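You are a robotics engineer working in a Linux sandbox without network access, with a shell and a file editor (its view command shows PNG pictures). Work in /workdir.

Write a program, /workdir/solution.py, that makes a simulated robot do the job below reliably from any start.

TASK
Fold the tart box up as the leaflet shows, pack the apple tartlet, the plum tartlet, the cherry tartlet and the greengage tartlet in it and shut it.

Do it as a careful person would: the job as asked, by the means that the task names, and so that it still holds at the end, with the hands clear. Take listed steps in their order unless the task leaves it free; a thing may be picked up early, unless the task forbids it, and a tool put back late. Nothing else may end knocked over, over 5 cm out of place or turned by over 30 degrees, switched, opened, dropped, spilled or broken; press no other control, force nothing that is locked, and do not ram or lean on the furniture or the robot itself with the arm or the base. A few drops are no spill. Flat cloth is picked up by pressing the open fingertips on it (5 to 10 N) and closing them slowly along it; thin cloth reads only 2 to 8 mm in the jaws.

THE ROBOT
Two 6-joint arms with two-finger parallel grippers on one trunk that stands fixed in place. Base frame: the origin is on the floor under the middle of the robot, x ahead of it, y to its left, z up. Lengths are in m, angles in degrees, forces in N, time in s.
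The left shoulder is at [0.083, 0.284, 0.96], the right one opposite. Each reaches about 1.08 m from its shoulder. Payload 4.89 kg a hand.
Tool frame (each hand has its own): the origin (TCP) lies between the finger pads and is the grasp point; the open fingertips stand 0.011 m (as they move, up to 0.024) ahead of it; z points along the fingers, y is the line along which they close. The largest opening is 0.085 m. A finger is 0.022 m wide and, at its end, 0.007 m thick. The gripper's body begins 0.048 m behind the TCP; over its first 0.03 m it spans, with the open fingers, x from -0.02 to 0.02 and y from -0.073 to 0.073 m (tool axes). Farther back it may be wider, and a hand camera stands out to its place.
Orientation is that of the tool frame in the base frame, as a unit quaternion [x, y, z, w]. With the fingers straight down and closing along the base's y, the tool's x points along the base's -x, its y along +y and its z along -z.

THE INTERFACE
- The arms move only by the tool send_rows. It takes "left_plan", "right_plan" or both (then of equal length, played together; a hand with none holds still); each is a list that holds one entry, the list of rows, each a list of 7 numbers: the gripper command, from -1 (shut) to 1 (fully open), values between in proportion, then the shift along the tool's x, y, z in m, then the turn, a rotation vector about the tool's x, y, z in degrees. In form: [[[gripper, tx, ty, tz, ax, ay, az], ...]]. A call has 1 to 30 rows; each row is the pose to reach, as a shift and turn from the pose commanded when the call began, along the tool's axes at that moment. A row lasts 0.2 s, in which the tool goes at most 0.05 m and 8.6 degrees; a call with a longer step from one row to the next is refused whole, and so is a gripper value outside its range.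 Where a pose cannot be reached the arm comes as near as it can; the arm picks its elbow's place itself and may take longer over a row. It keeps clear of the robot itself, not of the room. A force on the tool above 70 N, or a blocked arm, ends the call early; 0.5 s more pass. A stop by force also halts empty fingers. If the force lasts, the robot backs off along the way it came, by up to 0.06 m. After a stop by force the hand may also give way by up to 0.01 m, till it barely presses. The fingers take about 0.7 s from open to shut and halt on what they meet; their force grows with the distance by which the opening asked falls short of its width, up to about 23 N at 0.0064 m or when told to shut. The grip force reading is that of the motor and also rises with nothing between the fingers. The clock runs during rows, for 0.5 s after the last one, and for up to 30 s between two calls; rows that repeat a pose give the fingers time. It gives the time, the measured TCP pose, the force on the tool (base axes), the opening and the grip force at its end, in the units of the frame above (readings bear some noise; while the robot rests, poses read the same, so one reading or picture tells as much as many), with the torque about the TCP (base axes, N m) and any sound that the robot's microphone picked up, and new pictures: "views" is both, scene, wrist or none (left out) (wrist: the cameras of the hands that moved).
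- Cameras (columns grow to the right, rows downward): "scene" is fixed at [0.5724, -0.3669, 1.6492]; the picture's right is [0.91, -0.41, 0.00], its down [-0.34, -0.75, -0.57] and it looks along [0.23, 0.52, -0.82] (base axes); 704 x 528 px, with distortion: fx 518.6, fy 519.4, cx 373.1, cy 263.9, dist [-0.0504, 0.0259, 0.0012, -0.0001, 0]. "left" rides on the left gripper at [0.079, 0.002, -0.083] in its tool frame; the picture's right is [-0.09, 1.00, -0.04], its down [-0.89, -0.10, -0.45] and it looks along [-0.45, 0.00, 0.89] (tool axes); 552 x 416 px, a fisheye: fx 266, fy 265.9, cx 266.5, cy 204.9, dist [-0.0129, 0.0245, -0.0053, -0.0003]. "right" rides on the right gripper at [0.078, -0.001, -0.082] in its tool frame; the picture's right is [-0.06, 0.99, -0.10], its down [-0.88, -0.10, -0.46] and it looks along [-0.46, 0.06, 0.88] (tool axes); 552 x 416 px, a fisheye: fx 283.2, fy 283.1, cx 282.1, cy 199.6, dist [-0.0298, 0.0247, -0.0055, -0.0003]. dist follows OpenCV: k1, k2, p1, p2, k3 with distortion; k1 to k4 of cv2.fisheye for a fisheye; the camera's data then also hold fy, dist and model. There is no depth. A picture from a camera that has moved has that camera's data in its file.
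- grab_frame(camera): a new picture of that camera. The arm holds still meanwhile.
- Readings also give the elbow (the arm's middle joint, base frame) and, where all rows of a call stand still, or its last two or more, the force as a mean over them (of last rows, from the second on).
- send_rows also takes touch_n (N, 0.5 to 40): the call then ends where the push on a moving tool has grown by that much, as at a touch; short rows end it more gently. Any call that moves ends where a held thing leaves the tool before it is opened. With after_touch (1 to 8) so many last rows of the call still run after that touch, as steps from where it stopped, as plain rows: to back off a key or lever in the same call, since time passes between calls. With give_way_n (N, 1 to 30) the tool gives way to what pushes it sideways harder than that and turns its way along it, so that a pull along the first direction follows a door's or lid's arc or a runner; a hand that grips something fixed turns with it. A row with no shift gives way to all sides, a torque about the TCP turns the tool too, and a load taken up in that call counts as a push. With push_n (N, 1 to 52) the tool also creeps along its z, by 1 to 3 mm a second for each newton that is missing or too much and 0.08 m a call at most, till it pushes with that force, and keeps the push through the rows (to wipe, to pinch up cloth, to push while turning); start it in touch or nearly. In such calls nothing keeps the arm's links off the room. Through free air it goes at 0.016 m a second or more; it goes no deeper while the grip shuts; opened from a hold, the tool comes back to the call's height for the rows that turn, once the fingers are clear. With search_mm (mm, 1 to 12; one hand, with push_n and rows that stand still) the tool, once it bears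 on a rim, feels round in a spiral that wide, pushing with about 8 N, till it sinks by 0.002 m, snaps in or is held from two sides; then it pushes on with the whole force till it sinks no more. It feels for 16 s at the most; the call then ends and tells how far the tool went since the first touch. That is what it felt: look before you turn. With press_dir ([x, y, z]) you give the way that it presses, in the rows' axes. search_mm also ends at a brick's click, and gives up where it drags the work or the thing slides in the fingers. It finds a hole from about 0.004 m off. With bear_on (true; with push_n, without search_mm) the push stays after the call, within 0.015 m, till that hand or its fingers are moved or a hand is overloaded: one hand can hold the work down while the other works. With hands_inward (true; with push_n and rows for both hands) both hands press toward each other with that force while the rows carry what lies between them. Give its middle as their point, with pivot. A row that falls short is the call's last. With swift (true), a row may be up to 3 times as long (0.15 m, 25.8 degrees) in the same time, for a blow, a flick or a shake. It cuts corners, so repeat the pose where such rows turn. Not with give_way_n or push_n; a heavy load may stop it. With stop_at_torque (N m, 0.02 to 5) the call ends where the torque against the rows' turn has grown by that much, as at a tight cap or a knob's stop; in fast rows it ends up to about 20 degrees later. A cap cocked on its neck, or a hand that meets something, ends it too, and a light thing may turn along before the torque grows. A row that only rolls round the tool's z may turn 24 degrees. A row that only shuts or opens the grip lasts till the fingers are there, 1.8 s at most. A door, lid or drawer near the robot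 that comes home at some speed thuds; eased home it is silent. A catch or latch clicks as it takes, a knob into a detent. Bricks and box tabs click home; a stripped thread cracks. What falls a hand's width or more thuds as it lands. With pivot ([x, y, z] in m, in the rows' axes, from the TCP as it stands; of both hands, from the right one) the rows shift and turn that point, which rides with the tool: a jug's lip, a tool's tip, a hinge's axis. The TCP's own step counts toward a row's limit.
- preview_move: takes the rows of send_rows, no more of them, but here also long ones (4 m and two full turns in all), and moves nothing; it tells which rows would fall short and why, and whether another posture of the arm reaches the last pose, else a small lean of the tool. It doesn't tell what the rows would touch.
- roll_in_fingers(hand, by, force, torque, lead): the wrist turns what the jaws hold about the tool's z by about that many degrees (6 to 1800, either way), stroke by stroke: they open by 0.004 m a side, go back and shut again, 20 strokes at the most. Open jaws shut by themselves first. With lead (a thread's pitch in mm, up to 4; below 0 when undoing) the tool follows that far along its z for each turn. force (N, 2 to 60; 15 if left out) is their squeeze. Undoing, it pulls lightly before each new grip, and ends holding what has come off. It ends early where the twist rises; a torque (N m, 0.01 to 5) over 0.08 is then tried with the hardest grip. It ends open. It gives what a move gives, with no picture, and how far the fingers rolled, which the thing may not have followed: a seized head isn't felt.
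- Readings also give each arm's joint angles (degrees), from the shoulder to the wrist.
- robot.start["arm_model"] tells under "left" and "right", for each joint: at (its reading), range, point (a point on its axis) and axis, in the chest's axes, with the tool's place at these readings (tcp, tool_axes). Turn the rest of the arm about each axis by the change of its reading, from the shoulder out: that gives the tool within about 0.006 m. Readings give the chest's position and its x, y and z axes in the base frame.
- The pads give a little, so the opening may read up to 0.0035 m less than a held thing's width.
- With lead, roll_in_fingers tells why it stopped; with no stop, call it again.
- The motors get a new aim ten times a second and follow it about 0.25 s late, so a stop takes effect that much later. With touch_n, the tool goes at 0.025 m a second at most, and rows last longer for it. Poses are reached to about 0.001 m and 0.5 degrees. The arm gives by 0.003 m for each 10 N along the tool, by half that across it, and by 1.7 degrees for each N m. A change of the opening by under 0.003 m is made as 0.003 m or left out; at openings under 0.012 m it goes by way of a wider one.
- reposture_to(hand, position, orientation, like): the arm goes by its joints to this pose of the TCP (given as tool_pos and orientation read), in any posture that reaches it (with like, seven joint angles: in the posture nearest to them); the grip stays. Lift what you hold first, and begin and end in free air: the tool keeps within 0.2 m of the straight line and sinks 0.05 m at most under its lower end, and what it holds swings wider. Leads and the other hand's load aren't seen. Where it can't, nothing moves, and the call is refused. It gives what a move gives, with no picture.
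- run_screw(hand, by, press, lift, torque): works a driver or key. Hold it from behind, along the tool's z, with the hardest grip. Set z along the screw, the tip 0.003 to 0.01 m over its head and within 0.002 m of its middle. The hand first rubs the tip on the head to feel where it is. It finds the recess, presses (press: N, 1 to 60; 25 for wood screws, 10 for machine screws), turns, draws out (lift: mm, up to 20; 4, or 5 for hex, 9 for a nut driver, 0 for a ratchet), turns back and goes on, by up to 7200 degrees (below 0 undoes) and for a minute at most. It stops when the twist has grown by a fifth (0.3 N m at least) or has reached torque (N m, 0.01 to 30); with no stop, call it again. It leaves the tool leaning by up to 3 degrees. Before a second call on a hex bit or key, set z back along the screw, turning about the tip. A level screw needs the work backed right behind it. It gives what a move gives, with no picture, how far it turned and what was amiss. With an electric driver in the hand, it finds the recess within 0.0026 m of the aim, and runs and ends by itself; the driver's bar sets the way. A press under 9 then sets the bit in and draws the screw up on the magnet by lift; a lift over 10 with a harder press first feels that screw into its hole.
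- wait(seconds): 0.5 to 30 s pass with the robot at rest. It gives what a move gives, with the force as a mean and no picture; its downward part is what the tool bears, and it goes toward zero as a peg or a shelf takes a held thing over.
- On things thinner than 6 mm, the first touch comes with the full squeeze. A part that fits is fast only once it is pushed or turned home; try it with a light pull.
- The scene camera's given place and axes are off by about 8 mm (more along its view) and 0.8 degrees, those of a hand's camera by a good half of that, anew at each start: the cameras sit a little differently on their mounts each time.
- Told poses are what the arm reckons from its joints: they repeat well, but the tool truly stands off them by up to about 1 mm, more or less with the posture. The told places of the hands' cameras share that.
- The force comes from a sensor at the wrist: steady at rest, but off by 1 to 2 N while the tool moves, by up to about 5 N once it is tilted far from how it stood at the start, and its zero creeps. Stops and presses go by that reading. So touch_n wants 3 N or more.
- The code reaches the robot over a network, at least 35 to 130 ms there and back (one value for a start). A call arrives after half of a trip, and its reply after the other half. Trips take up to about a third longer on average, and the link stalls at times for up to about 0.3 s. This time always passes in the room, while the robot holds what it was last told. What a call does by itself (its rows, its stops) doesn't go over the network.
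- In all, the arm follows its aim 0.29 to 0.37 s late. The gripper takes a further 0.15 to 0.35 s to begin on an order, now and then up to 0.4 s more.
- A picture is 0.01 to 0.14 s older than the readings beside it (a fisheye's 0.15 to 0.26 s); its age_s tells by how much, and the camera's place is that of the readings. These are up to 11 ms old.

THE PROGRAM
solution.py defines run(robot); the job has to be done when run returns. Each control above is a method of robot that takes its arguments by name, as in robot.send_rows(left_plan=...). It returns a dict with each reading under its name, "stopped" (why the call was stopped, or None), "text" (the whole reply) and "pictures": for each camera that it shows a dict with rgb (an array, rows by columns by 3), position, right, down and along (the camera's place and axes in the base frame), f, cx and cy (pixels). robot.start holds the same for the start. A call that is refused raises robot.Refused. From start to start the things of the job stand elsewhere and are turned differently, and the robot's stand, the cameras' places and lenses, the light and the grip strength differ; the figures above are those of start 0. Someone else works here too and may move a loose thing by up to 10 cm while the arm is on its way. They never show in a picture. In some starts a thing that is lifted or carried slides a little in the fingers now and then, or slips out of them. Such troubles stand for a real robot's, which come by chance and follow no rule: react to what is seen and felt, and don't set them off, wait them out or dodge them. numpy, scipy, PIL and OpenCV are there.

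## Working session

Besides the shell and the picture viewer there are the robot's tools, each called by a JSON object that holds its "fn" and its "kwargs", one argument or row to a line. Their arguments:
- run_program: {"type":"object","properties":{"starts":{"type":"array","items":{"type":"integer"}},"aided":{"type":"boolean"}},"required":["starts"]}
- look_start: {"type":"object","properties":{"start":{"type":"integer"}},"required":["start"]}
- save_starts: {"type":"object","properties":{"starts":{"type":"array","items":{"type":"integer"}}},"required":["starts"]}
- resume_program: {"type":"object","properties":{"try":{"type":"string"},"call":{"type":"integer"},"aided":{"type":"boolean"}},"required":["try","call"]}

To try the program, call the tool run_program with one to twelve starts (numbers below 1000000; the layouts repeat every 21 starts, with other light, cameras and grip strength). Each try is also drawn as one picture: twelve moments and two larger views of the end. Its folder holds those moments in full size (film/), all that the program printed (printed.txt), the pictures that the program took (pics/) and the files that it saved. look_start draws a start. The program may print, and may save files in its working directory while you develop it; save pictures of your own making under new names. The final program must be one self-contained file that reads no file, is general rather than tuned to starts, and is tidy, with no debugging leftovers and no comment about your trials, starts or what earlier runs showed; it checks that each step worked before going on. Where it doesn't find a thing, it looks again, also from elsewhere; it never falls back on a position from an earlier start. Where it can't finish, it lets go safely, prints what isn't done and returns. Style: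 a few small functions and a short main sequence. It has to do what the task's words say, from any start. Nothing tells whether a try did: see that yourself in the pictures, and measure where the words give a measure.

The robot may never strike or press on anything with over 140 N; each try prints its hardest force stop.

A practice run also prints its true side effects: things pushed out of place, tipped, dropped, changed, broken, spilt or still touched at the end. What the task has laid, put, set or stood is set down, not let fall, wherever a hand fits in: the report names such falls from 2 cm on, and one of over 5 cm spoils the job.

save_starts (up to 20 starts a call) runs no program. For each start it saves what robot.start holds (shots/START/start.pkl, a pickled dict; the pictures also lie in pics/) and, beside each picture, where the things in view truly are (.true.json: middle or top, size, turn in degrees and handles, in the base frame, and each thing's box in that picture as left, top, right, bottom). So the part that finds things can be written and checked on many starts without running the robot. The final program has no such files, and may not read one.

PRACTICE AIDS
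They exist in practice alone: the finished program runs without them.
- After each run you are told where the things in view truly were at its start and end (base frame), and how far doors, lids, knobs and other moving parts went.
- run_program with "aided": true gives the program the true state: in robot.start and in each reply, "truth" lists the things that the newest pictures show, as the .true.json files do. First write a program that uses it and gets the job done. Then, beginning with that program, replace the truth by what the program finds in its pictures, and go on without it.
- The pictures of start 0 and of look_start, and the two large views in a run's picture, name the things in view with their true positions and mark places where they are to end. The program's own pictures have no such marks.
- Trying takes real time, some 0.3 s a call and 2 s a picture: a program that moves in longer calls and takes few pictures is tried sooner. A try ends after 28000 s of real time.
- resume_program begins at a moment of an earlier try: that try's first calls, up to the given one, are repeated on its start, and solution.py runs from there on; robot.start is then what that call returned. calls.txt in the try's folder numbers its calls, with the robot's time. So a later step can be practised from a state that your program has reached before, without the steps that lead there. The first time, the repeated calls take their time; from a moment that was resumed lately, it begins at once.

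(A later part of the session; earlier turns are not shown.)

```bash
cd /workdir && for s in 24 26 14; do echo == $s; grep -v -E "round|calib" runs/067_start$s/log.txt | cut -c1-220 | tail -28; done
```

```text
== 24
#10 37s locate [808.  -44.5 741.6] 46.6 moved [ 0.9 -0.4] -0.0 share 0.83 true [-1.6  1.2 -0.1] 0.1 tilt 0 
#10 37s push right (-0-193.5j) (711+67j) 49 risk [0.] margins now [-118.7  142.3  280.8   80.    12.5  -69.8   40.5]
#18 66s locate [704.2  59.4 741.6] 48.7 moved [-9.9  0.5] -0.3 share 0.81 true [-1.   0.9 -0.1] 0.2 tilt 0 
#18 66s push left (-117.5+230j) (748+104j) 11 risk [0.] margins now [-125.1   34.9   22.    31.6  150.3  -18.4   84.4]
#24 88s locate [757.   86.1 741.6] 12.2 moved [  5.6 -19.6] 1.2 share 1.0 true [-1.1  0.2 -0.1] 0.1 tilt 0 
#24 88s push left (130-68j) (694+79j) -2 risk [0.] margins now [-15.7  86.8  29.4  25.2   9.5  28.3  74.9]
#30 103s locate [693.3  78.5 741.6] -0.8 moved [-0.6 -0.6] 1.6 share 1.0 true [-1.3  0.2 -0.1] 0.1 tilt 0 
#38 125s locate [692.8  78.4 741.6] -0.5 moved [ 0.3 -0. ] -0.0 share 0.77 true [-0.8  0.1 -0.1] -0.3 tilt 0 
#39 125s == done lay_out true [-0.8  0.  -0.1] -0.3 tilt 0 
#41 129s down l cmd [65.  -0.  -2.5] meas [64.9 -0.6 -0. ] F [-1.5 -0.1  4.3] w 0.0 
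#43 133s edge l cmd [50.8 -0.  -2.5] meas [55.1 -0.3 -0.1] F [10.4 -1.2  1.5] w 0.0 
#44 136s lifted l cmd [28.2 -0.  33.1] meas [28.3 -0.2 33. ] F [-0.7  0.1  0.1] w 0.0 
#47 141s down l cmd [65.  -0.  -2.5] meas [65.6 -0.2  0. ] F [0.4 0.9 4. ] w 0.0 
#49 144s edge l cmd [49.5 -0.  -2.5] meas [53.8 -0.1 -0.1] F [10.8 -1.4  1.2] w 0.0 
#50 148s lifted l cmd [26.  -0.  31.9] meas [25.9  0.1 31.7] F [-1.1  0.4  0.4] w 0.0 
#53 152s down l cmd [65.  -0.  -2.5] meas [64.7 -0.1 -0. ] F [-0.8  0.4  5.1] w 0.0 
#56 157s edge l cmd [48.2  0.  -2.5] meas [52.9  0.4  0.1] F [11.7 -1.8  2.9] w 0.0 
#57 160s lifted l cmd [24.  -0.  30.4] meas [23.7  0.2 30. ] F [-0.5 -0.8  0.9] w 0.0 
#60 165s down l cmd [65.  -0.  -2.5] meas [65.1 -0.3  0. ] F [1.2 0.3 3. ] w 0.0 
#64 171s edge l cmd [46.4  0.  -2.5] meas [50.4 -0.1  0.2] F [12.7 -1.6  0.1] w 0.0 
#65 174s lifted l cmd [21.1 -0.  29.7] meas [20.6 -0.4 30.1] F [-0.4 -0.2  0.4] w 0.0 
#68 179s down l cmd [65.  -0.  -2.5] meas [65.1 -0.4 -0.1] F [-1.6  0.2  5.4] w 0.0 
#72 185s edge l cmd [44.7 -0.  -2.5] meas [49.3 -0.1  0.1] F [11.7 -1.6  1.9] w 0.0 
#73 188s lifted l cmd [18.7  0.  27.9] meas [18.9 -0.2 27.9] F [-0.9 -0.1  0.6] w 0.0 
#74 190s FAILED fold_sides Trouble('a panel slips off the fingers') 
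#75 190s true [-8.6 -1.1 -0.1] 2.3 tilt 0 
#76 190s true [-8.6 -1.  -0.1] 2.4 tilt 0 
#77 190s true [-8.6 -1.  -0.1] 2.4 tilt 0 
== 26
#10 34s locate [813.6 375.2 735. ] 22.7 moved [ 0.8 -0.1] -0.0 share 0.93 true [0.1 3.4 0.5] 0.1 tilt 0 
#10 34s push left (130-68j) (742+347j) 5 risk [0.] margins now [ -23.2   67.7  -13.6   71.2    6.7 -202.7 -157.3]
#16 52s locate [739.2 353.7 735. ] 7.0 moved [-1.8  7.3] 2.4 share 0.97 true [-0.3  2.9  0.5] 0.1 tilt 0 
#16 52s push left 337j (756+196j) 8 risk [0.] margins now [ 23.9  -8.5 174.6 114.   61.3 -76.8 -69.9]
#22 73s locate [757.9 195.3 735. ] 7.8 moved [ 1.5 -1.4] 0.1 share 1.0 true [0.  3.3 0.5] 0.0 tilt 0 
#22 73s push left (-117.5+230j) (769+197j) 1 risk [0.] margins now [ 21.5  -6.5 169.   -3.8  27.6  -6.4  19.6]
#28 88s locate [770.4 195.8 735. ] 0.8 moved [ 1.  -1.6] 0.2 share 1.0 true [-0.4  3.8  0.5] 0.1 tilt 0 
#36 110s locate [770.8 197.8 735. ] 0.7 moved [0.4 0.1] -0.0 share 0.69 true [-0.8  1.5  0.5] 0.1 tilt 0 
#37 110s == done lay_out true [-0.8  1.5  0.5] 0.1 tilt 0 
#39 115s down l cmd [65.   0.  -2.5] meas [65.4 -0.5 -0.1] F [ 0.7 -0.3  4.2] w 0.0 
#42 119s edge l cmd [49.7  0.  -2.5] meas [54.5  0.2  0. ] F [10.8  0.3  3.2] w 0.0 
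#43 122s lifted l cmd [27.3  0.  32.7] meas [27.3 -0.1 32.5] F [ 0.3  0.2 -0.7] w 0.0 
#46 127s down l cmd [65.   0.  -2.5] meas [64.8  0.  -0. ] F [-1.1 -0.2  3.6] w 0.0 
#49 131s edge l cmd [48.   0.  -2.5] meas [51.9  0.5  0. ] F [11.  -1.3  3.1] w 0.0 
#50 134s lifted l cmd [24.3 -0.  32.2] meas [23.9  0.1 31.6] F [-0.1  0.  -1.9] w 0.0 
#53 138s down l cmd [65.   0.  -2.5] meas [65.7 -0.4  0.1] F [-1.4  1.1  5.2] w 0.0 
#56 143s edge l cmd [46.   0.  -2.5] meas [50.2 -0.   0. ] F [11.2  0.3  3.3] w 0.0 
#57 146s lifted l cmd [21.6  0.  30.7] meas [21.9 -0.7 30.6] F [-0.2  0.1 -0.6] w 0.0 
#60 151s down l cmd [65.   0.  -2.5] meas [65.1 -0.4  0.1] F [0.9 0.1 3.8] w 0.0 
#63 155s edge l cmd [46.   0.  -2.5] meas [49.3 -0.2  0.1] F [10.3 -1.4  2.6] w 0.0 
#64 158s lifted l cmd [20.4 -0.  30.2] meas [20.6 -0.1 30.2] F [-0.3  0.  -0.6] w 0.0 
#67 162s down l cmd [65.   0.  -2.5] meas [64.5 -0.4  0.1] F [-0.9  0.4  4.9] w 0.0 
#71 168s edge l cmd [44.   0.  -2.5] meas [47.8 -0.2  0. ] F [10.2 -1.3  1.5] w 0.0 
#72 172s lifted l cmd [17.7  0.  28.6] meas [16.8 -0.4 28.2] F [ 0.5 -0.3 -0.6] w 0.0 
#73 172s FAILED fold_sides Trouble('a panel slips off the fingers') 
#74 172s true [-10.8   1.9   0.5] 4.7 tilt 0 
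#75 172s true [-10.8   1.9   0.5] 4.7 tilt 0 
#76 172s true [-10.8   1.9   0.5] 4.7 tilt 0 
== 14
#7 29s    > ['touch']
#8 30s edge [574.2 104.8 733.5] -4.5 board [ 730.1 -416.2  733.5] 73
#9 30s == done survey true [-3.5  4.  -1. ] 0.1 tilt 0 
#10 35s locate [769.6 196.3 733.5] -34.5 moved [0.4 0.6] -0.0 share 1.0 true [-3.8  3.5 -0. ] 0.1 tilt 0 
#10 35s push left (117.5+230j) (737+227j) -7 risk [0.] margins now [-62.9 127.6 146.2 110.  -11.4 116.5  45.4]
#16 53s locate [732.4 214.8 733.5] -7.6 moved [ -3.3 -12.9] -1.1 share 1.0 true [-2.   5.1 -0. ] 0.1 tilt 0 
#24 75s locate [730.5 219.8 733.5] -7.7 moved [0.  0.3] 0.0 share 0.79 true [ 0.4  0.3 -1. ] 0.0 tilt 0 
#25 75s == done lay_out true [ 0.4  0.3 -1. ] 0.0 tilt 0 
#27 79s down l cmd [65.  -0.  -2.5] meas [65.5  0.9  0.3] F [-1.7  1.4  3.8] w 0.0 
#29 82s edge l cmd [51.7 -0.  -2.5] meas [56.   0.8  0.1] F [10.9  1.4  1.4] w 0.0 
#30 85s lifted l cmd [29.1  0.  33.1] meas [34.2  1.2 38.5] F [11.5  1.6  7. ] w 0.0 
#35 99s over l cmd [-32.6  -0.   18.3] meas [-31.3   0.2  23.9] F [ 1.5 -1.4 11. ] w 0.0 true [-2.3 -0.1 -1. ] 0.7 tilt 0 RBE=-23 RFE=-23 RS=145
#38 105s down l cmd [65.  -0.  -2.5] meas [65.   0.7 -0.1] F [1.7 1.3 5.5] w 0.0 
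#39 106s edge l cmd [54.  -0.  -2.5] meas [58.3  0.8 -0.1] F [13.2  0.7  8.9] w 0.0 
#40 110s lifted l cmd [31.3  0.  33.1] meas [31.3  0.4 33.7] F [ 1.1  0.1 -0.6] w 0.0 
#43 114s down l cmd [65.  -0.  -2.5] meas [64.6  0.2  0. ] F [ 0.7 -0.5  5.2] w 0.0 
#44 116s    > ['stops so far: 1, the hardest at 70 N', 'stopped in row 5 (left hand): the force on the tool passed its limit at 70 N (the readings are from after the stop); the commanded pose is now the mea']
#44 116s FAILED fold_sides Trouble('the left hand was stopped in row 5 (left hand): the force on the tool passed its limit at 70 N (the readings are from after the stop); the commanded pose is now the measured one') 
#45 116s true [ 0.8 -0.3 -1. ] 0.2 tilt 0 LS=3 RBE=-9 RFE=-9 RS=84
#46 116s true [ 0.8 -0.3 -1. ] 0.2 tilt 0 LS=3 RBE=-9 RFE=-9 RS=84
#47 116s true [ 0.8 -0.3 -1. ] 0.2 tilt 0 LS=3 RBE=-9 RFE=-9 RS=84
```

```bash
cd /workdir && cat src/e_bench.py src/d_plan.py
```

```text
# ---------------------------------------------------------------- finding and placing the blank

class Bench:
    """The two hands, and what is known of the things on the table."""

    def __init__(self, robot):
        self.link = Link(robot)
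        self.left, self.right = Hand(self.link, "left"), Hand(self.link, "right")
        self.box = self.board = self.room = None

    def locate(self, hand, outline, target, distance):
        """Finds the box anew by a part of its outline, from farther off if need be."""
        for farther in (0, 60, 120):
            view = hand.look(hand.viewpoint(target, distance + farther))
            box, share = fit([view], self.box, outline)
            if share < 0.7:
                _, guess = search([view], outline, self.box.origin[2], self.box.yaw + np.arange(-90, 91, 3),
                                  lambda cells: ~beside(self.box, cells, 200))
                box, share = max((box, share), fit([view], guess, outline), key=lambda found: found[1])
            if share > 0.45:
                self.box = box
                return view
        raise Trouble("the box cannot be made out")


def survey(bench):
    """Finds the blank, the table's height, the board and the free room."""
    left, right = bench.left, bench.right
    for height in (1050, 1150):
        views = [hand.look(np.array([x, y, height, 180, lean, 0.0]))
                 for hand, x, y in ((left, 700, 330), (right, 760, -240)) for lean in (8, -20)]
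        _, blank = max((search(views, BLANK, z, range(0, 360, 4), lambda cells: cells[..., 1] > -400)
                        for z in range(700, 781, 20)), key=lambda found: found[0])
        blank, share = fit(views[1:2], blank, BLANK, spans=(20, 10))
        tops = find_tartlets(views[-1], grid((550, 1200), (-600, 200), blank.origin[2] + 30, 1))
        if share > 0.3 and tops:
            break
    else:
        raise Trouble("the blank or the tartlets are not to be seen")
    right.move(right.aside)
    left.hover(blank.pose(0, 20, 40, 180 - blank.yaw))
    if left.move(raised(left.pose, -75), touch_n=4) or not left.press(-UP, 5):
        raise Trouble("the table is not where it seemed to be")
    blank.origin[2] = left.tip[2] - CARD
    bench.box, _ = fit(views, blank, BLANK, calibrate=True)
    bench.board = find_board(views[2:], blank.origin[2], np.median(tops[:3], 0),
                             lambda cells: beside(bench.box, cells, 15))
    bench.room = Room(views, find_table_edge(views[::2], bench.box), bench.box, bench.board)


def push(bench, hand, middle, inward, width, origins, turns):
    """Pushes the blank by an edge, with both fingers, through these places."""
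    fingers = middle + inward * np.add.outer([0, -35], [1j * (width / 2 + 7), -1j * (width / 2 + 7)]).ravel()
    overhang = -bench.room.depth(origins[:, None] + turns[:, None] * fingers).max(1)
    levels = bench.box.origin[2] - np.clip(overhang / 2 - 6, 0, 10)  # the card sags beyond the table's edge
    toward_robot = (turns[len(turns) // 2] * inward).real < 0
    lean = 15 * toward_robot

    def behind(index, gap, height):
        way = turns[index] * inward
        spot = origins[index] + turns[index] * middle - way * (11 * cos(lean) + gap)
        return np.array([spot.real, spot.imag, levels[index] + 11 * sin(lean) + height,
                         np.angle(way if toward_robot else -way, deg=True), lean * way.real, lean * way.imag])

    if hand is bench.right:
        bench.left.move(bench.left.aside)
    hand.hover(behind(0, 13, 100), behind(0, 13, 25), width=width)
    if hand.move(behind(0, 13, 0.5), touch_n=7):
        if hand.move(*(behind(index, 0, 0.5) for index in range(len(turns))), touch_n=15):
            hand.move(behind(-1, 5, 3))
    hand.move(raised(hand.pose, 80))
    if hand is bench.right:
        hand.move(hand.aside)
    bench.box = Frame(origins[-1].real, origins[-1].imag, bench.box.origin[2], np.angle(turns[-1], deg=True))


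def hold_blank(bench, view):
    """Calibrates the cameras on the blank and pins it; returns whether it was still in its place."""
    left, right, box = bench.left, bench.right, bench.box
    views = [view, left.look(left.viewpoint(box.pose(0, 200, 0, 90), 260)),
             right.look(right.viewpoint(box.pose(0, -100, 0, 270, 0, -12), 260)),
             right.look(right.viewpoint(box.pose(0, -45, 0, 180, 0, -30), 230))]
    box, _ = fit(views, box, BLANK, calibrate=True)
    right.hover(box.pose(0, -45, 50, 180, 0, -30))
    right.pin(box.pose(0, -45, CARD, 180, 0, -30))
    bench.box = box
    bench.locate(left, BLANK[:, BLANK[0, :, 1] > 0], box.pose(0, 150, 0, 90), 260)
    return np.linalg.norm(bench.box.origin - box.origin) < 12


def lay_out(bench):
    """Pushes the blank to where both hands can work on it, and holds it down there."""
    for pushes in range(16):
        view = bench.locate(bench.left, BLANK, bench.box.pose(0, 70, 0, 180 - bench.box.yaw), 380)
        if folding_margins(bench, place_of(bench.box)).min() < -1.5 * pushes:
            push(bench, *plan_push(bench, np.random.default_rng(pushes)))
        elif hold_blank(bench, view):
            return
        else:
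            bench.right.hover(raised(bench.right.pose, 100), bench.right.aside)
    raise Trouble("the blank could not be brought within reach of both hands")


# ---------------------------------------------------------------- planning where the blank is to lie
# Here a place is a pair of complex numbers: the box's origin, and its turn as a unit number.

CENTRE = 60j
GYRATION = 170
RIM = BLANK[0, ::5, :2] @ [1, 1j]
# Edges that both fingers can push on: middle, inward direction, opening.
PUSH_EDGES = [(side * 130 + y * 1j, -side, 85) for side in (1, -1) for y in (-68, -35, 0, 35, 68)]
PUSH_EDGES += [(117.5 + 230j, -1, 56), (-117.5 + 230j, 1, 56), (-193.5j, 1j, 85), (337j, -1j, 85)]


def place_of(frame):
    return np.array([complex(*frame.origin[:2])]), np.array([complex(*heading(frame.yaw))])


def slack(hand, table_z, places, spot, z, lean):
    """The arm's spare reach at a pose that is given in the box's frame."""
    spots, leans = places[0] + places[1] * spot, places[1] * lean
    level = np.zeros(spots.shape)
    return hand.posture(np.stack([spots.real, spots.imag, level + table_z + z, level, leans.real, leans.imag], -1))[1]


def prying_margin(bench, places, spot):
    """A panel that ends level with the table's edge cannot be pried up."""
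    return 2.5 * (np.abs(bench.room.depth(places[0] + places[1] * spot) - 1.5) - 10)


def folding_margins(bench, places):
    """By how much these places meet each need of folding the tray."""
    room, z, (origins, turns) = bench.room, bench.box.origin[2], places
    skew = np.angle(turns / complex(*heading(room.edge.yaw)), deg=True)
    elbow_room = np.array([-200j, 75 - 195j, -75 - 195j, 115 - 125j, 155 + 35j])
    return np.array([3 * (9 - np.abs(skew)),
                     room.depth(origins) - 60,
                     prying_margin(bench, places, -130 - 10j),
                     room.clearance(origins[:, None] + turns[:, None] * elbow_room).min(1) - 25,
                     slack(bench.left, z, places, 120 + 35j, 40, 12),
                     slack(bench.right, z, places, 106 - 121j, 14, -5 - 12j),
                     slack(bench.right, z, places, -79j, 80, 0)])


def shortfall(margins):
    return (np.maximum(20 - margins, 0) + 3 * np.maximum(5 - margins, 0)).sum(0)


def tray_places(bench):
    """Places nearby, square to the table's edge."""
    edge = bench.room.edge
    y = edge.local(bench.box.origin)[1]
    origins = edge.world(grid((60, 200), (y - 200, y + 120), 0, 5))[..., :2].reshape(-1, 2) @ [1, 1j]
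    return origins, np.full(len(origins), complex(*heading(edge.yaw)))


def tray_clearance(bench, places):
    return bench.room.clearance(places[0][:, None] + places[1][:, None] * (TRAY[0, :, :2] @ [1, 1j])).min(1)


def best_place(bench, places, margins):
    best = (shortfall(np.array(margins)) + np.abs(places[0] - place_of(bench.box)[0]) / 20).argmin()
    return Frame(places[0][best].real, places[0][best].imag, bench.box.origin[2], bench.room.edge.yaw)


def packing_place(bench):
    """Where both hands reach the lid, and the right hand reaches into the tray."""
    places, z = tray_places(bench), bench.box.origin[2]
    clearance = tray_clearance(bench, places)
    return best_place(bench, places, [(bench.room.depth(places[0]) - 40) / 4, clearance / 4, 2 * (clearance - 20),
                                      prying_margin(bench, places, -117.5 + 210j),
                                      slack(bench.left, z, places, 104 + 255j, 35, 12),
                                      slack(bench.right, z, places, 178j, 5, -25j),
                                      slack(bench.right, z, places, 10 + 15j, 80, 0)])


def resting_place(bench):
    """Where the box stands well inside the table's edge."""
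    places = tray_places(bench)
    return best_place(bench, places, [bench.room.depth(places[0]) - 100, tray_clearance(bench, places) - 20])


def random_pushes(random, count):
    """Pushes under which the blank stays on both fingers, with its motion in its own frame."""
    middle, inward, width = np.array(PUSH_EDGES)[random.integers(len(PUSH_EDGES), size=count)].T
    force = inward * np.exp(1j * np.radians(random.uniform(-15, 15, count)))
    arm = middle + 1j * inward * (width.real / 2 - 12) * random.uniform(-1, 1, count) - CENTRE
    curvature = (np.conj(arm) * force).imag / GYRATION ** 2
    length = random.uniform(0.15, 1, count) ** 2 * np.minimum(330, 1.3 / np.abs(curvature))
    turns = np.exp(1j * (curvature * length)[:, None] * np.linspace(0, 1, 11))
    origins = CENTRE + (turns - 1) * (force / (1j * curvature))[:, None] - turns * CENTRE
    return middle, inward, width.real, origins, turns


def push_risks(bench, middle, inward, origins, turns):
    """How badly each push crowds other things, the table's edge or the reach, and if it needs the right hand."""
    room = bench.room
    crowding = 15 - room.clearance(origins[..., None] + turns[..., None] * RIM).min(-1)
    tipping = 45 - room.depth(origins + turns * CENTRE)
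    risks = [series.max(1) - np.maximum(series[:, 0], 0) for series in (crowding, tipping)]
    behind = middle[:, None] - inward[:, None] * np.r_[24, [11] * 10]
    for aside in (-50j, 50j):
        finger = origins + turns * (behind + aside * inward[:, None])
        depth = room.depth(finger)
        onto_table = (np.diff(depth) > 0) & (depth[:, :-1] < 5) & (depth[:, 1:] > -28)
        risks += [28 - room.clearance(finger).min(1), 100 * onto_table.any(1)]
    lean = 15 * inward * ((turns[:, 5] * inward).real < 0)
    left, right = (3 - slack(hand, bench.box.origin[2], (origins, turns), behind, 40, lean[:, None]).min(1)
                   for hand in (bench.left, bench.right))
    return np.maximum(risks + [np.minimum(left, right)], 0).sum(0), left > np.maximum(right, 0)


def plan_push(bench, random):
    """The first push of a short series that brings the blank to where both hands can fold it."""
    places, spent, firsts, best = place_of(bench.box), np.zeros(1), None, (np.inf, None)
    for _ in range(8):
        parents = random.integers(len(spent), size=12000)
        middle, inward, width, origins, turns = random_pushes(random, len(parents))
        origins, turns = places[0][parents, None] + places[1][parents, None] * origins, places[1][parents, None] * turns
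        risks, by_right = push_risks(bench, middle, inward, origins, turns)
        if firsts is None:
            hands = np.where(by_right, bench.right, bench.left)
            firsts, first = list(zip(hands, middle, inward, width, origins, turns)), np.arange(len(parents))
        else:
            first = first[parents]
        places = np.array([origins[:, -1], turns[:, -1]])
        spent = spent[parents] + 12 + 8 * risks + 6 * by_right
        cost = spent + shortfall(folding_margins(bench, places))
        best = min(best, (cost.min(), first[cost.argmin()]))
        order = np.argsort(cost)
        cells = np.round(places[:, order] * [[1 / 30], [6]]).T.copy().view(float)
        keep = order[np.sort(np.unique(cells, axis=0, return_index=True)[1])[:50]]
        places, spent, first = places[:, keep], spent[keep], first[keep]
        if spent.min() + 12 >= best[0]:
            break
    return firsts[best[1]]
```

```bash
cd /workdir && cat dev/prytest.py; for s in 7 29; do echo == $s; grep -v -E "round|calib" runs/067_start$s/log.txt | sed -n '/done fold_lid_panels/,$p' | cut -c1-200; done
```

```text
def prytest(b):
    hand=b.left; hinge=b.box.at(79,-10,0); length=51; camera=90; outward=hinge.axes[:,0]
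    def say(a):
        F=hand.force@hinge.axes; w=-hand.measured()[1][:,2]@hinge.axes
        N=_truth(b.link.call('grab_frame',camera='left')); rs=N.get('right side',{}).get('now',0); t=hinge.local(hand.tip)
        LOG(a,'meas',t,'lean',round(np.degrees(w[0]),1),'F',F,'RS',rs,'off',round(t[2]+7*w[0]-(1.5+51*sin(rs)-1.5*cos(rs)),1),'T',round(F[0]*sin(rs)-F[2]*cos(rs),1))
    for force,rate in TESTS:
        start=hinge.pose(length+12,0,0,camera)
        hand.hover(raised(start,30),width=0)
        lift_edge(hand,hinge,length,camera,5,12)
        hand.hover(raised(start,5))
        hand.move(raised(start,-2.5),dwell=2); say('down')
        hand.move(shifted(hand.pose,-10*outward),step=4,dwell=2); say('in')
        hand.press(-outward,force); t0=hinge.local(hand.tip)
        say(('TEST',force,rate))
        crease=t0[0]-7-length; radius=hinge.local(hand.pose[:3])[0]-7-crease
        def at(a,out=0):
            lean=min(24*rate,a*rate); x,z=(radius+out)*heading(a)+7*heading(-lean)
            return hinge.pose(crease+x,0,z,camera,lean)
        for a in range(0,31,3):
            hand.move(at(a),dwell=2); say(a)
            if np.linalg.norm(hand.force)<3: break
        hand.move(shifted(hand.pose,20*outward+20*UP))
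        hand.move(hinge.pose(38,0,45,camera)); hand.move(hinge.pose(38,0,2,camera),step=8,dwell=5); hand.move(hinge.pose(38,0,30,camera)); say('flattened')
== 7
#218 500s == done fold_lid_panels true [-1.8 -1.8 -0. ] 0.3 tilt 0 BW=36 FW=90 IW=87 LBE=85 LS=90 LF=68 RBE=86 RS=90 WT=92
#219 504s locate [724.9  83.2 748.5] 1.0 moved [-1.8 -3.6] 0.0 share 0.94 true [-0.1  1.8 -0. ] 0.2 tilt 0 BW=36 FW=90 IW=87 LBE=85 LS=90 LF=68 RBE=86 RLW=87 RS=90 WT=92
#220 508s grip [ 878.5 -333.5  767.7  180.    12.    -0. ] [ 20.8 198.  131.7 349.8]
#224 519s squeeze 61 0.1
#225 520s squeeze 58 0.1
#226 522s squeeze 55 0.3
#227 524s squeeze 52 1.1
#228 526s    > ['stopped in row 5 (right hand): the held thing left the tool; the commanded pose is now the measured one']
#229 527s squeeze 49 0.0
#230 529s squeeze 46 1.7
#230 529s grip [692.3 117.7 758.7 135.    8.5  -8.5] [198.    4.8 317.4 211.2]
#234 542s carried r cmd [-32.  35.  73.] meas [-31.7  35.1  72.4] F [ 0.8 -0.4 -0.7] w 45.1 grip 1.6 (array([-0.6,  1.3,  4.1]), 'gr', 0)
#236 547s set r cmd [-32.   35.    9.7] meas [-32.   35.2   9.5] F [ 0.3 -0.2 -0.3] w 45.1 
#240 556s locate [725.   83.2 748.5] 1.0 moved [ 0.1 -0. ] 0.0 share 0.91 true [-0.2  1.8 -0. ] 0.2 tilt 0 BW=36 FW=90 IW=87 LBE=85 LLW=88 LS=90 LF=68 RBE=86 RS=90 WT=92
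#241 561s grip [ 878.6 -251.2  767.7  180.    12.    -0. ] [117.9 198.   83.4 351.4]
#245 572s squeeze 61 0.1
#246 573s squeeze 58 0.0
#247 575s    > ['stopped in row 5 (right hand): the held thing left the tool; the commanded pose is now the measured one']
#248 577s squeeze 55 0.3
#249 579s squeeze 52 1.2
#249 579s grip [693.6  53.5 758.7 231.    7.6   9.3] [ 15.5   3.  271.8 311.1]
#252 586s carried r cmd [-31.9 -29.1  73. ] meas [-32.4 -28.9  73.9] F [-0.4  0.6 -1. ] w 51.1 grip 1.6 (array([-0.1,  0.3,  3.6]), 'ch', 0)
#254 591s set r cmd [-31.9 -29.1   9.7] meas [-32.5 -29.1  10.2] F [-0.9  0.5 -0.8] w 51.1 
#258 598s locate [724.7  83.  748.5] 1.0 moved [-0.3 -0.1] -0.0 share 0.92 true [ 0.2  1.9 -0. ] 0.3 tilt 0 BW=36 FW=90 IW=87 LBE=85 LS=90 LF=68 RBE=86 RLW=87 RS=90 WT=92
#259 602s grip [ 981.9 -232.7  767.7   66.    -4.9  -11. ] [ 96.  198.   22.5 127.6]
#263 615s squeeze 61 0.1
#264 617s squeeze 58 0.1
#265 619s squeeze 55 0.9
#266 620s    > ['stopped in row 4 (right hand): the held thing left the tool; the commanded pose is now the measured one']
#267 622s squeeze 52 0.3
#268 624s squeeze 49 1.5
#268 624s grip [756.2 118.5 758.7  42.   -8.9  -8. ] [  8.5   2.6 363.1  23.8]
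#271 632s carried r cmd [32.1 35.  73. ] meas [32.1 34.8 72.5] F [-0.1  0.2 -1. ] w 48.0 grip 2.2 (array([-1.2,  0.6,  2.9]), 'ap', 0)
#273 636s set r cmd [32.1 35.   9.7] meas [32.3 35.  10. ] F [-0.8  0.4  2.2] w 48.5 
#278 649s locate [724.8  83.1 748.5] 1.0 moved [0.2 0.1] 0.1 share 0.91 true [ 0.   1.9 -0. ] 0.2 tilt 0 BW=36 FW=90 IW=87 LBE=85 LLW=88 LS=90 LF=68 RBE=86 RS=90 WT=92
#279 654s grip [ 998.4 -337.8  767.7   57.    -6.5  -10.1] [198.  198.   25.4 122.4]
#285 674s locate [724.8  83.  748.5] 1.0 moved [-0.1 -0.1] -0.0 share 0.94 true [ 0.1  2.  -0. ] 0.2 tilt 0 BW=36 FW=90 IW=87 LBE=85 LS=90 LF=68 RBE=86 RLW=87 RS=90 WT=92
#286 678s grip [ 964.6 -282.   767.7   90.    -0.   -12. ] [198.  198.   26.3 182.5]
#290 691s squeeze 61 0.1
#291 692s squeeze 58 0.0
#292 694s squeeze 55 0.5
#293 696s squeeze 52 1.2
#293 696s grip [757.3  54.6 758.7 315.   -8.5   8.5] [  5.9   5.2 327.  143.5]
#297 709s carried r cmd [ 32. -29.  73.] meas [ 33.1 -28.1  74.1] F [-1.1 -0.7 -0.7] w 51.1 grip 1.3 (array([-1.3,  1.5,  3.3]), 'pl', 0)
#299 714s set r cmd [ 32.  -29.    9.7] meas [ 33.2 -28.7  10.4] F [-1.2  0.1  0.1] w 51.1 
#303 720s locate [724.9  82.9 748.5] 0.9 moved [ 0.1 -0.2] -0.1 share 0.92 true [-0.1  2.1 -0. ] 0.3 tilt 0 BW=36 FW=90 IW=87 LBE=85 LS=90 LF=68 RBE=86 RLW=87 RS=90 WT=92
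#304 720s == done pack true [-0.1  2.1 -0. ] 0.3 tilt 0 BW=36 FW=90 IW=87 LBE=85 LS=90 LF=68 RBE=86 RLW=87 RS=90 WT=92
#305 722s locate [724.8  83.1 748.5] 1.0 moved [-0.1  0.2] 0.1 share 0.91 true [ 0.1  1.9 -0. ] 0.2 tilt 0 BW=36 FW=90 IW=87 LBE=85 LLW=88 LS=90 LF=68 RBE=86 RS=90 WT=92
#310 748s swung l cmd [  0.    1.2 109.1] meas [  0.4   1.5 108.4] F [-1.2  1.2  1.3] w 0.0 true [-0.6 -1.7 -0. ] 0.0 tilt 0 BW=90 FW=90 IW=87 LLW=88 LS=90 L=56 LF=68 RLW=88 RS=90 WT=92
#313 753s spanned l cmd [ 0.  52.5 59.8] meas [ 0.7 53.1 59.2] F [-0.9  2.   1.1] w 79.69999999999999 true [-0.4 -1.1 -0. ] 0.0 tilt 0 BW=90 FW=90 IW=87 LBE=90 LLW=88 L=66 LF=68 RBE=90 RLW=88 WT=92
#316 758s bent r cmd [ -0.  -73.2  63.3] meas [ -0.3 -73.6  63.7] F [-0.2 -1.3  1.1] w 0.0 true [-0.7  0.6 -0. ] -0.3 tilt 0 BW=89 FW=90 IW=87 LBE=90 LLW=88 L=74 LF=102 RBE=90 RLW=88 WT=92
#318 759s entered l cmd [ 0.  48.9 53. ] meas [ 0.7 50.1 54.6] F [-1.7  4.8  4.6] w 80.4 true [-0.1  0.9 -0. ] 0.0 tilt 0 BW=88 FW=90 IW=87 LBE=90 LLW=88 L=79 LF=100 RBE=90 RLW=88 WT=92
#321 763s closed l cmd [ 0.  46.2 42.2] meas [ 0.5 45.8 44.8] F [-2.6  3.3  7.5] w 80.9 true [ 0.2 -1.5 -0. ] -0.3 tilt 0 BW=88 FW=90 IW=87 LBE=90 LLW=88 L=95 LF=85 RBE=90 RLW=88 WT=92
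#326 793s shut share 1.0 1.0
#327 793s == done shut_lid true [ 0.2 -1.1 -0. ] -0.3 tilt 0 BW=88 FW=90 IW=87 LBE=90 LFE=90 LLW=88 LS=90 L=95 LF=85 RBE=90 RLW=88 RS=90 WT=92
== 29
#220 520s == done fold_lid_panels true [-2.4 -3.  -0.5] 0.2 tilt 0 BW=30 FW=90 IW=87 LBE=85 LS=90 LF=68 RBE=85 RS=90 WT=92
#221 524s locate [749.6  48.5 733. ] -4.8 moved [-1.5 -3.4] -0.2 share 0.28 true [-0.9  0.4 -0.5] 0.4 tilt 0 BW=30 FW=90 IW=87 LBE=85 LS=90 LF=68 RBE=85 RLW=87 RS=90 WT=92
#222 529s grip [ 834.2 -281.8  752.2  180.    12.    -0. ] [ 48.4 198.  287.7 355.4]
#226 540s squeeze 61 0.1
#227 542s squeeze 58 0.0
#228 543s squeeze 55 0.0
#229 545s squeeze 52 0.1
#230 547s squeeze 49 0.2
#231 549s squeeze 46 2.0
#231 549s grip [720.7  86.1 743.2 129.    7.6  -9.3] [198.    4.9 325.8 205.1]
#234 557s carried r cmd [-32.   35.1  73. ] meas [-32.5  34.8  72. ] F [ 0.2 -1.4 -1.4] w 45.6 grip 1.2 (array([ 0.8, -0.9,  2.9]), 'gr', 0)
#236 562s set r cmd [-32.   35.1   9.7] meas [-32.1  34.6  10.4] F [ 0.3 -0.7  2.8] w 46.1 
#240 571s locate [749.5  48.3 733. ] -4.5 moved [-0.1 -0.3] 0.3 share 0.73 true [-0.8  0.7 -0.5] 0.1 tilt 0 BW=30 FW=90 IW=87 LBE=85 LLW=89 LS=90 LF=68 RBE=85 RS=90 WT=92
#241 576s grip [ 899.3 -330.9  752.2  180.    12.    -0. ] [ 92.3 198.   53.6 350.2]
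#245 587s squeeze 61 0.1
#246 588s squeeze 58 0.0
#247 590s squeeze 55 0.0
#248 592s squeeze 52 0.0
#249 594s squeeze 49 0.6
#250 596s squeeze 46 1.3
#250 596s grip [715.3  21.9 743.2 219.    9.3   7.6] [  7.4   5.  273.7 328.4]
#253 604s carried r cmd [-32.1 -29.   73. ] meas [-31.2 -28.   72.5] F [ 1.   0.4 -1.3] w 46.300000000000004 grip 0.7 (array([0.8, 1.3, 2.4]), 'ap', 0)
#255 608s set r cmd [-32.1 -29.    9.7] meas [-30.8 -28.   10.9] F [0.1 0.1 1.8] w 46.800000000000004 
#259 616s locate [749.7  48.6 733. ] -4.5 moved [0.1 0.3] -0.1 share 0.81 true [-0.9  0.4 -0.5] 0.2 tilt 0 BW=30 FW=90 IW=87 LBE=85 LS=90 LF=68 RBE=85 RLW=87 RS=90 WT=92
#260 620s grip [ 880.  -165.   752.2  168.    11.7   -2.5] [ 85.3 162.1  21.5 317.9]
#264 631s squeeze 61 0.1
#265 633s squeeze 58 0.1
#266 634s squeeze 55 0.0
#267 636s squeeze 52 0.0
#268 638s squeeze 49 0.0
#269 640s squeeze 46 1.5
#269 640s grip [784.4  80.9 743.2  36.   -9.7  -7.1] [  8.7   2.7 364.2  17.5]
#272 648s carried r cmd [32.1 34.9 73. ] meas [30.8 34.2 72.8] F [-0.4 -0.3  0.3] w 45.6 grip 1.6 (array([-1. , -0.3,  3.2]), 'pl', 1)
#274 652s set r cmd [32.1 34.9  9.7] meas [31.1 34.  10.1] F [-0.4 -0.9  2.5] w 46.1 
#279 666s locate [749.7  48.3 733. ] -4.4 moved [ 0.  -0.2] 0.1 share 0.86 true [-0.9  0.6 -0.5] 0.1 tilt 0 BW=30 FW=90 IW=87 LBE=85 LLW=89 LS=90 LF=68 RBE=85 RS=90 WT=92
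#280 670s grip [ 957.3 -212.3  752.2   90.    -0.   -12. ] [198.  198.   24.5 173.7]
#284 682s squeeze 61 0.1
#285 684s squeeze 58 0.2
#286 686s squeeze 55 0.1
#287 687s squeeze 52 0.0
#288 689s squeeze 49 0.0
#289 691s    > ['stopped in row 5 (right hand): the held thing left the tool; the commanded pose is now the measured one']
#290 692s squeeze 46 0.8
#291 694s    > ['stopped in row 5 (right hand): the held thing left the tool; the commanded pose is now the measured one']
#292 696s squeeze 43 0.6
#293 698s squeeze 40 2.8
#293 698s grip [779.4  16.9 743.2 312.   -8.    8.9] [  4.7   5.  338.2 143.5]
#297 711s carried r cmd [ 32.1 -29.   73. ] meas [ 32.4 -29.2  73.1] F [0.6 0.1 0.6] w 40.5 grip 2.3 (array([-0.7,  0.3,  2.8]), 'ch', 0)
#299 716s    > ['touch']
#299 716s set r cmd [ 32.4 -28.9  10.9] meas [ 32.4 -28.9  10.9] F [0.4 0.  1.7] w 40.5 
#303 723s locate [749.4  48.2 733. ] -4.5 moved [-0.2 -0.2] -0.0 share 0.77 true [-0.7  0.8 -0.5] 0.1 tilt 0 BW=30 FW=90 IW=87 LBE=85 LS=90 LF=68 RBE=85 RLW=87 RS=90 WT=92
#304 723s == done pack true [-0.7  0.8 -0.5] 0.1 tilt 0 BW=30 FW=90 IW=87 LBE=85 LS=90 LF=68 RBE=85 RLW=87 RS=90 WT=92
#305 725s locate [749.6  48.6 733. ] -4.5 moved [0.2 0.4] -0.0 share 0.76 true [-0.9  0.3 -0.5] 0.1 tilt 0 BW=30 FW=90 IW=87 LBE=85 LS=90 LF=68 RBE=85 RLW=87 RS=90 WT=92
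#310 752s swung l cmd [  0.    1.2 109.1] meas [  0.2   1.7 109.8] F [-0.7  0.8  1.5] w 0.0 true [-0.4 -2.4 -0.5] -0.2 tilt 0 BW=90 FW=90 IW=87 LLW=89 LS=90 L=55 LF=68 RLW=88 RS=90 WT=92
#313 756s spanned l cmd [-0.  52.5 59.8] meas [ 0.2 53.2 60.4] F [-1.2  2.6  1.8] w 80.4 true [-0.4 -2.6 -0.5] -0.3 tilt 0 BW=90 FW=90 IW=87 LBE=90 LLW=89 L=65 LF=68 RBE=90 RLW=88 WT=92
#316 761s bent r cmd [ -0.  -73.2  63.3] meas [  0.4 -73.2  63.6] F [1.1 0.3 0.5] w 0.0 true [-0.3 -0.6 -0.5] 0.1 tilt 0 BW=88 FW=90 IW=87 LBE=90 LLW=89 L=68 LF=103 RBE=90 RLW=88 WT=92
#318 762s entered l cmd [-0.  48.9 53. ] meas [ 0.6 49.6 56.3] F [-2.4  3.2  6.5] w 80.8 true [-0.3 -0.6 -0.5] 0.1 tilt 0 BW=89 FW=90 IW=87 LBE=90 LLW=89 L=76 LF=106 RBE=90 RLW=88 WT=92
#321 767s closed l cmd [-0.  46.2 42.2] meas [ 0.5 45.8 44.6] F [-1.9  1.7  6.8] w 80.8 true [-0.1 -2.3 -0.5] 0.1 tilt 0 BW=90 FW=90 IW=87 LBE=90 LLW=89 L=92 LF=88 RBE=90 RLW=88 WT=92
#326 796s shut share 1.0 1.0
#327 796s == done shut_lid true [-0.3 -1.6 -0.5] 0.1 tilt 0 BW=88 FW=90 IW=87 LBE=90 LFE=90 LLW=89 LS=90 L=95 LF=85 RLW=88 RS=90 WT=92
```

```bash
cd /workdir && ls runs/067_start7 | head -30; cat runs/067_start7/printed.txt | head -20; grep -l -i broken runs/*/*.txt | head; sed -n 222,232p runs/067_start7/calls.txt; cat src/c_view.py
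```

```text
calls.txt
film
film.png
log.txt
pics
printed.txt
solution.py
state_fold_ears.pkl
state_fold_lid_panels.pkl
state_fold_sides.pkl
state_lay_out.pkl
state_pack.pkl
state_raise_back.pkl
state_raise_front.pkl
state_roll_inner_wall.pkl
state_shut_lid.pkl
views.pkl
222 514.6 s send_rows
223 516.9 s send_rows
224 518.6 s send_rows
225 520.4 s send_rows
226 522.1 s send_rows
227 524.0 s send_rows
228 525.6 s send_rows
229 527.1 s send_rows
230 529.2 s send_rows
231 530.7 s send_rows
232 537.4 s send_rows

# ---------------------------------------------------------------- seeing

class View:
    """The newest picture from a hand's fisheye camera."""

    def __init__(self, hand):
        self.hand, self.picture = hand, hand.link.reply["pictures"][hand.side]
        self.tip, self.tool, self.width = hand.tip, hand.measured()[1], hand.width

    def camera(self):
        """The camera's place and axes, with the error of its mount taken out."""
        axes = np.array([self.picture[name] for name in ("right", "down", "along")]).T
        place = np.array(self.picture["position"]) * 1000 + axes @ self.hand.mount[:3]
        return place, axes @ turn(self.hand.mount[3:])

    def rays(self, points):
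        place, axes = self.camera()
        return (points - place) @ axes

    def behind_fingers(self, points):
        eye = (self.camera()[0] - self.tip) @ self.tool
        rays = (points - self.tip) @ self.tool - eye
        crossing = eye + rays * (eye[0] - 13) / np.maximum(-rays[..., :1], 1)
        aside = np.abs(crossing[..., 1]) - self.width / 2
        return (crossing[..., 2] < 4) & (aside > -2) & (aside < 10 - 0.58 * crossing[..., 2])

    def colours(self, points):
        """The colours seen at these points; NaN where they are out of sight."""
        picture = self.picture
        x, y, z = np.moveaxis(self.rays(points), -1, 0)
        radius = np.hypot(x, y) + 1e-9
        angle = np.arctan2(radius, z)
        scale = angle * np.polyval([*picture["dist"][::-1], 1], angle ** 2) / radius
        scale[(angle > 1.1) | self.behind_fingers(points)] = 1e6
        pixel = [picture["cy"] + picture["fy"] * y * scale, picture["cx"] + picture["f"] * x * scale]
        planes = np.moveaxis(picture["rgb"], -1, 0).astype(np.float32)
        return np.stack([map_coordinates(p, pixel, order=1, cval=np.nan) for p in planes], -1)


def grid(x_range, y_range, z, step):
    x, y = np.meshgrid(np.arange(*x_range, step), np.arange(*y_range, step), indexing="ij")
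    return np.stack([x, y, np.full(x.shape, z)], -1).astype(float)


def brightness(colours):
    return np.log(colours.mean(-1) + 8)


def slopes(image, blur):
    """The picture's gradient, with strong edges counting no more than clear ones."""
    slope = np.nan_to_num([gaussian_filter(image, blur, order) for order in ((1, 0), (0, 1))]) * blur
    return np.moveaxis(slope / np.sqrt((slope ** 2).sum(0) + 0.1 ** 2), 0, -1)


def correlate(image, kernel):
    return cv2.filter2D(image, -1, kernel, borderType=cv2.BORDER_CONSTANT)


def search(views, outline, table_z, yaws, within):
    """Where, within a part of the table, a light shape with this outline fits best: score and frame."""
    step = 4
    cells = grid((300, 1300), (-650, 900), table_z + outline[0, 0, 2], step)
    field = sum(slopes(brightness(view.colours(cells)), 1.5) for view in views).astype(np.float32)
    field[~within(cells)] = 0
    size = int(np.linalg.norm(outline[0, :, :2], axis=1).max() / step) + 1
    best = (-np.inf, None)
    for yaw in yaws:
        points, normals = outline[:, :, :2] @ turn(UP * yaw)[:2, :2].T
        kernel = np.zeros((2 * size + 1, 2 * size + 1, 2), np.float32)
        np.add.at(kernel, tuple(np.round(points / step).astype(int).T + size), -normals)
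        score = sum(correlate(field[..., k], kernel[..., k]) for k in (0, 1))
        if score.max() > best[0]:
            best = (score.max(), Frame(*cells.reshape(-1, 3)[score.argmax(), :2], table_z, yaw))
    return best


def edges(view, frame, outline, span):
    """For each point of the outline, the nearest step from light to dark, and whether it is clear."""
    offsets = np.arange(-span - 3, span + 3.1, 0.25)
    lines = frame.world(outline[0][:, None] + offsets[:, None] * outline[1][:, None])
    grey = (view.colours(lines).mean(-1) + 8) ** 1.5
    fall = np.nan_to_num(-gaussian_filter1d(grey, 4, axis=1, order=1))[:, 12:-12]
    rows, at = np.arange(len(fall)), fall.argmax(1) + 12
    clear = (grey[rows, at - 12] > 1.5 * grey[rows, at + 12]) & (np.abs(offsets[at]) < span)
    return lines[rows, at], clear


def fit(views, frame, outline, spans=(14, 5, 3), calibrate=False):
    """Fits the outline to the pictures; returns its frame and the share of it that was seen.

    With calibrate, the errors of the cameras' mounts are fitted too."""
    hands = list(dict.fromkeys(view.hand for view in views)) if calibrate else []
    usual = np.r_[frame.origin[:2], frame.yaw, 0, np.zeros(6 * len(hands))]
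    spread = [100, 100, 100, 1] + [5, 5, 5, 0.5, 0.5, 0.5] * len(hands)

    def misses(values):
        trial = Frame(*values[:2], frame.origin[2], values[2])
        for hand, mount in zip(hands, values[4:].reshape(-1, 6)):
            hand.mount = mount
        found = []
        for view, (rays, clear) in zip(views, sightings):
            place, axes = view.camera()
            place, rays = trial.local(place), rays @ axes.T @ trial.axes
            hits = place + rays * ((outline[0, :, 2] - place[2]) / rays[:, 2])[:, None]
            found.append((((hits - outline[0]) * outline[1]).sum(1) - values[3])[clear])
        return np.concatenate(found)

    def costs(values):
        found = misses(values) * 4 / span
        return np.r_[np.sign(found) * np.sqrt(np.log1p(found ** 2)) * span / 4, (values - usual) / spread]

    for span in spans:
        sightings = [edges(view, frame, outline, span) for view in views]
        sightings = [(view.rays(points), clear) for view, (points, clear) in zip(views, sightings)]
        start = np.concatenate([frame.origin[:2], [frame.yaw, 0]] + [hand.mount for hand in hands])
        values = start + least_squares(lambda change: costs(start + change), np.zeros(len(start))).x
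        share = (np.abs(misses(values)) < 2).sum() / (outline.shape[1] * len(views))
        frame = Frame(*values[:2], frame.origin[2], values[2])
    return frame, share


def typical_colour(view, frame, outline, offset):
    """The median colour this far outside an outline."""
    colours = view.colours(frame.world(outline[0] + offset * outline[1]))
    return np.ma.median(np.ma.masked_invalid(colours), axis=0).filled(np.nan)


def beside(blank, cells, gap):
    return (np.abs(blank.local(cells)[..., :2] - [0, 72]) > [130 + gap, 265 + gap]).any(-1)


def roundness(image):
    """For each pixel of 1 mm, how strongly rings of a tartlet's size surround it on all four sides."""
    slope = np.nan_to_num([gaussian_filter(np.log(image + 20), (1, 1, 0), order) for order in ((1, 0, 0), (0, 1, 0))])
    slope = (slope / np.sqrt((slope ** 2).sum((0, 3), keepdims=True) + 0.08 ** 2)).astype(np.float32)
    offsets = np.mgrid[-32:33, -32:33]
    distance = np.hypot(*offsets) + 1e-9
    sides = []
    for bearing in range(0, 360, 90):
        energy = 0
        for radius in range(20, 30):
            arc = np.maximum(1 - np.abs(distance - radius), 0) * (np.tensordot(heading(bearing), offsets, 1) > 0)
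            step = sum(correlate(slope[k], arc * offsets[k] / distance / arc.sum()) for k in (0, 1))
            energy = energy + (step ** 2).sum(-1)
        sides.append(energy)
    return np.prod(sides, 0) ** 0.25


def find_tartlets(view, cells, least=1.6):
    """The cells of this 1 mm grid at which the tops of tartlets are seen, the clearest first."""
    score, tops = roundness(view.colours(cells)), []
    while score.max() > least:
        tops.append(cells.reshape(-1, 3)[score.argmax()])
        NOTE("round", score.max(), tops[-1], view)
        score[np.linalg.norm(cells - tops[-1], axis=-1) < 45] = 0
    return tops


def find_board(views, table_z, spot, within):
    _, board = search(views, BOARD, table_z, range(0, 180, 5),
                      lambda cells: within(cells) & (np.linalg.norm(cells - spot, axis=-1) < 220))
    return fit(views, board, BOARD, spans=(12, 8))[0]


def find_table_edge(views, blank):
    """A frame on the table's near edge: the straight step in colour that all pictures agree on."""
    best = (-np.inf, None)
    for yaw in np.arange(-14, 14.1, 0.5):
        frame = Frame(0, 150, blank.origin[2], yaw)
        cells = frame.world(grid((450, 800), (-450, 450), 0, 3))
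        score = 1
        for view in views:
            step = gaussian_filter1d(np.log(view.colours(cells) + 8), 1.5, axis=0, order=1)
            seen = np.isfinite(step) & beside(blank, cells, 12)[..., None]
            step = np.where(seen, step - 0.75 * step.mean(-1, keepdims=True), 0)
            step /= np.sqrt((step ** 2).sum(-1, keepdims=True) + 0.03 ** 2)
            score = score * np.linalg.norm(step.sum(1) / (seen.sum(1) + 40), axis=-1)
        if score.max() > best[0]:
            best = (score.max(), frame.at(450 + 3 * score.argmax(), 0))
    return best[1]


class Room:
    """The free room on the table, between its edge, the board and what stands at the back."""

    def __init__(self, views, edge, blank, board):
        self.edge = edge
        self.cells = grid((200, 1300), (-600, 800), blank.origin[2], 5)
        depth = self.edge.local(self.cells)[..., 0]
        taken = (depth > 500) | (self.cells[..., 1] > 790)
        for view in views:
            table, card = (brightness(typical_colour(view, blank, BLANK, offset)) for offset in (20, -10))
            light = gaussian_filter(brightness(view.colours(self.cells)), 1) > 0.55 * table + 0.45 * card
            taken |= light & (depth > 330) & beside(blank, self.cells, 12)
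        taken |= (np.abs(board.local(self.cells)[..., :2]) < BOARD[0, :, :2].max(0) + 5).all(-1)
        self.clearances = 5 * (distance_transform_edt(~taken) - distance_transform_edt(taken))

    def clearance(self, spots):
        """How far these spots, given as x + iy, are from the nearest thing."""
        spots = (spots - complex(*self.cells[0, 0, :2])) / 5
        return map_coordinates(self.clearances, [spots.real, spots.imag], order=0, mode="nearest")

    def depth(self, spots):
        """How far these spots lie inside the table's edge."""
        return ((spots - complex(*self.edge.origin[:2])) / complex(*heading(self.edge.yaw))).real
```

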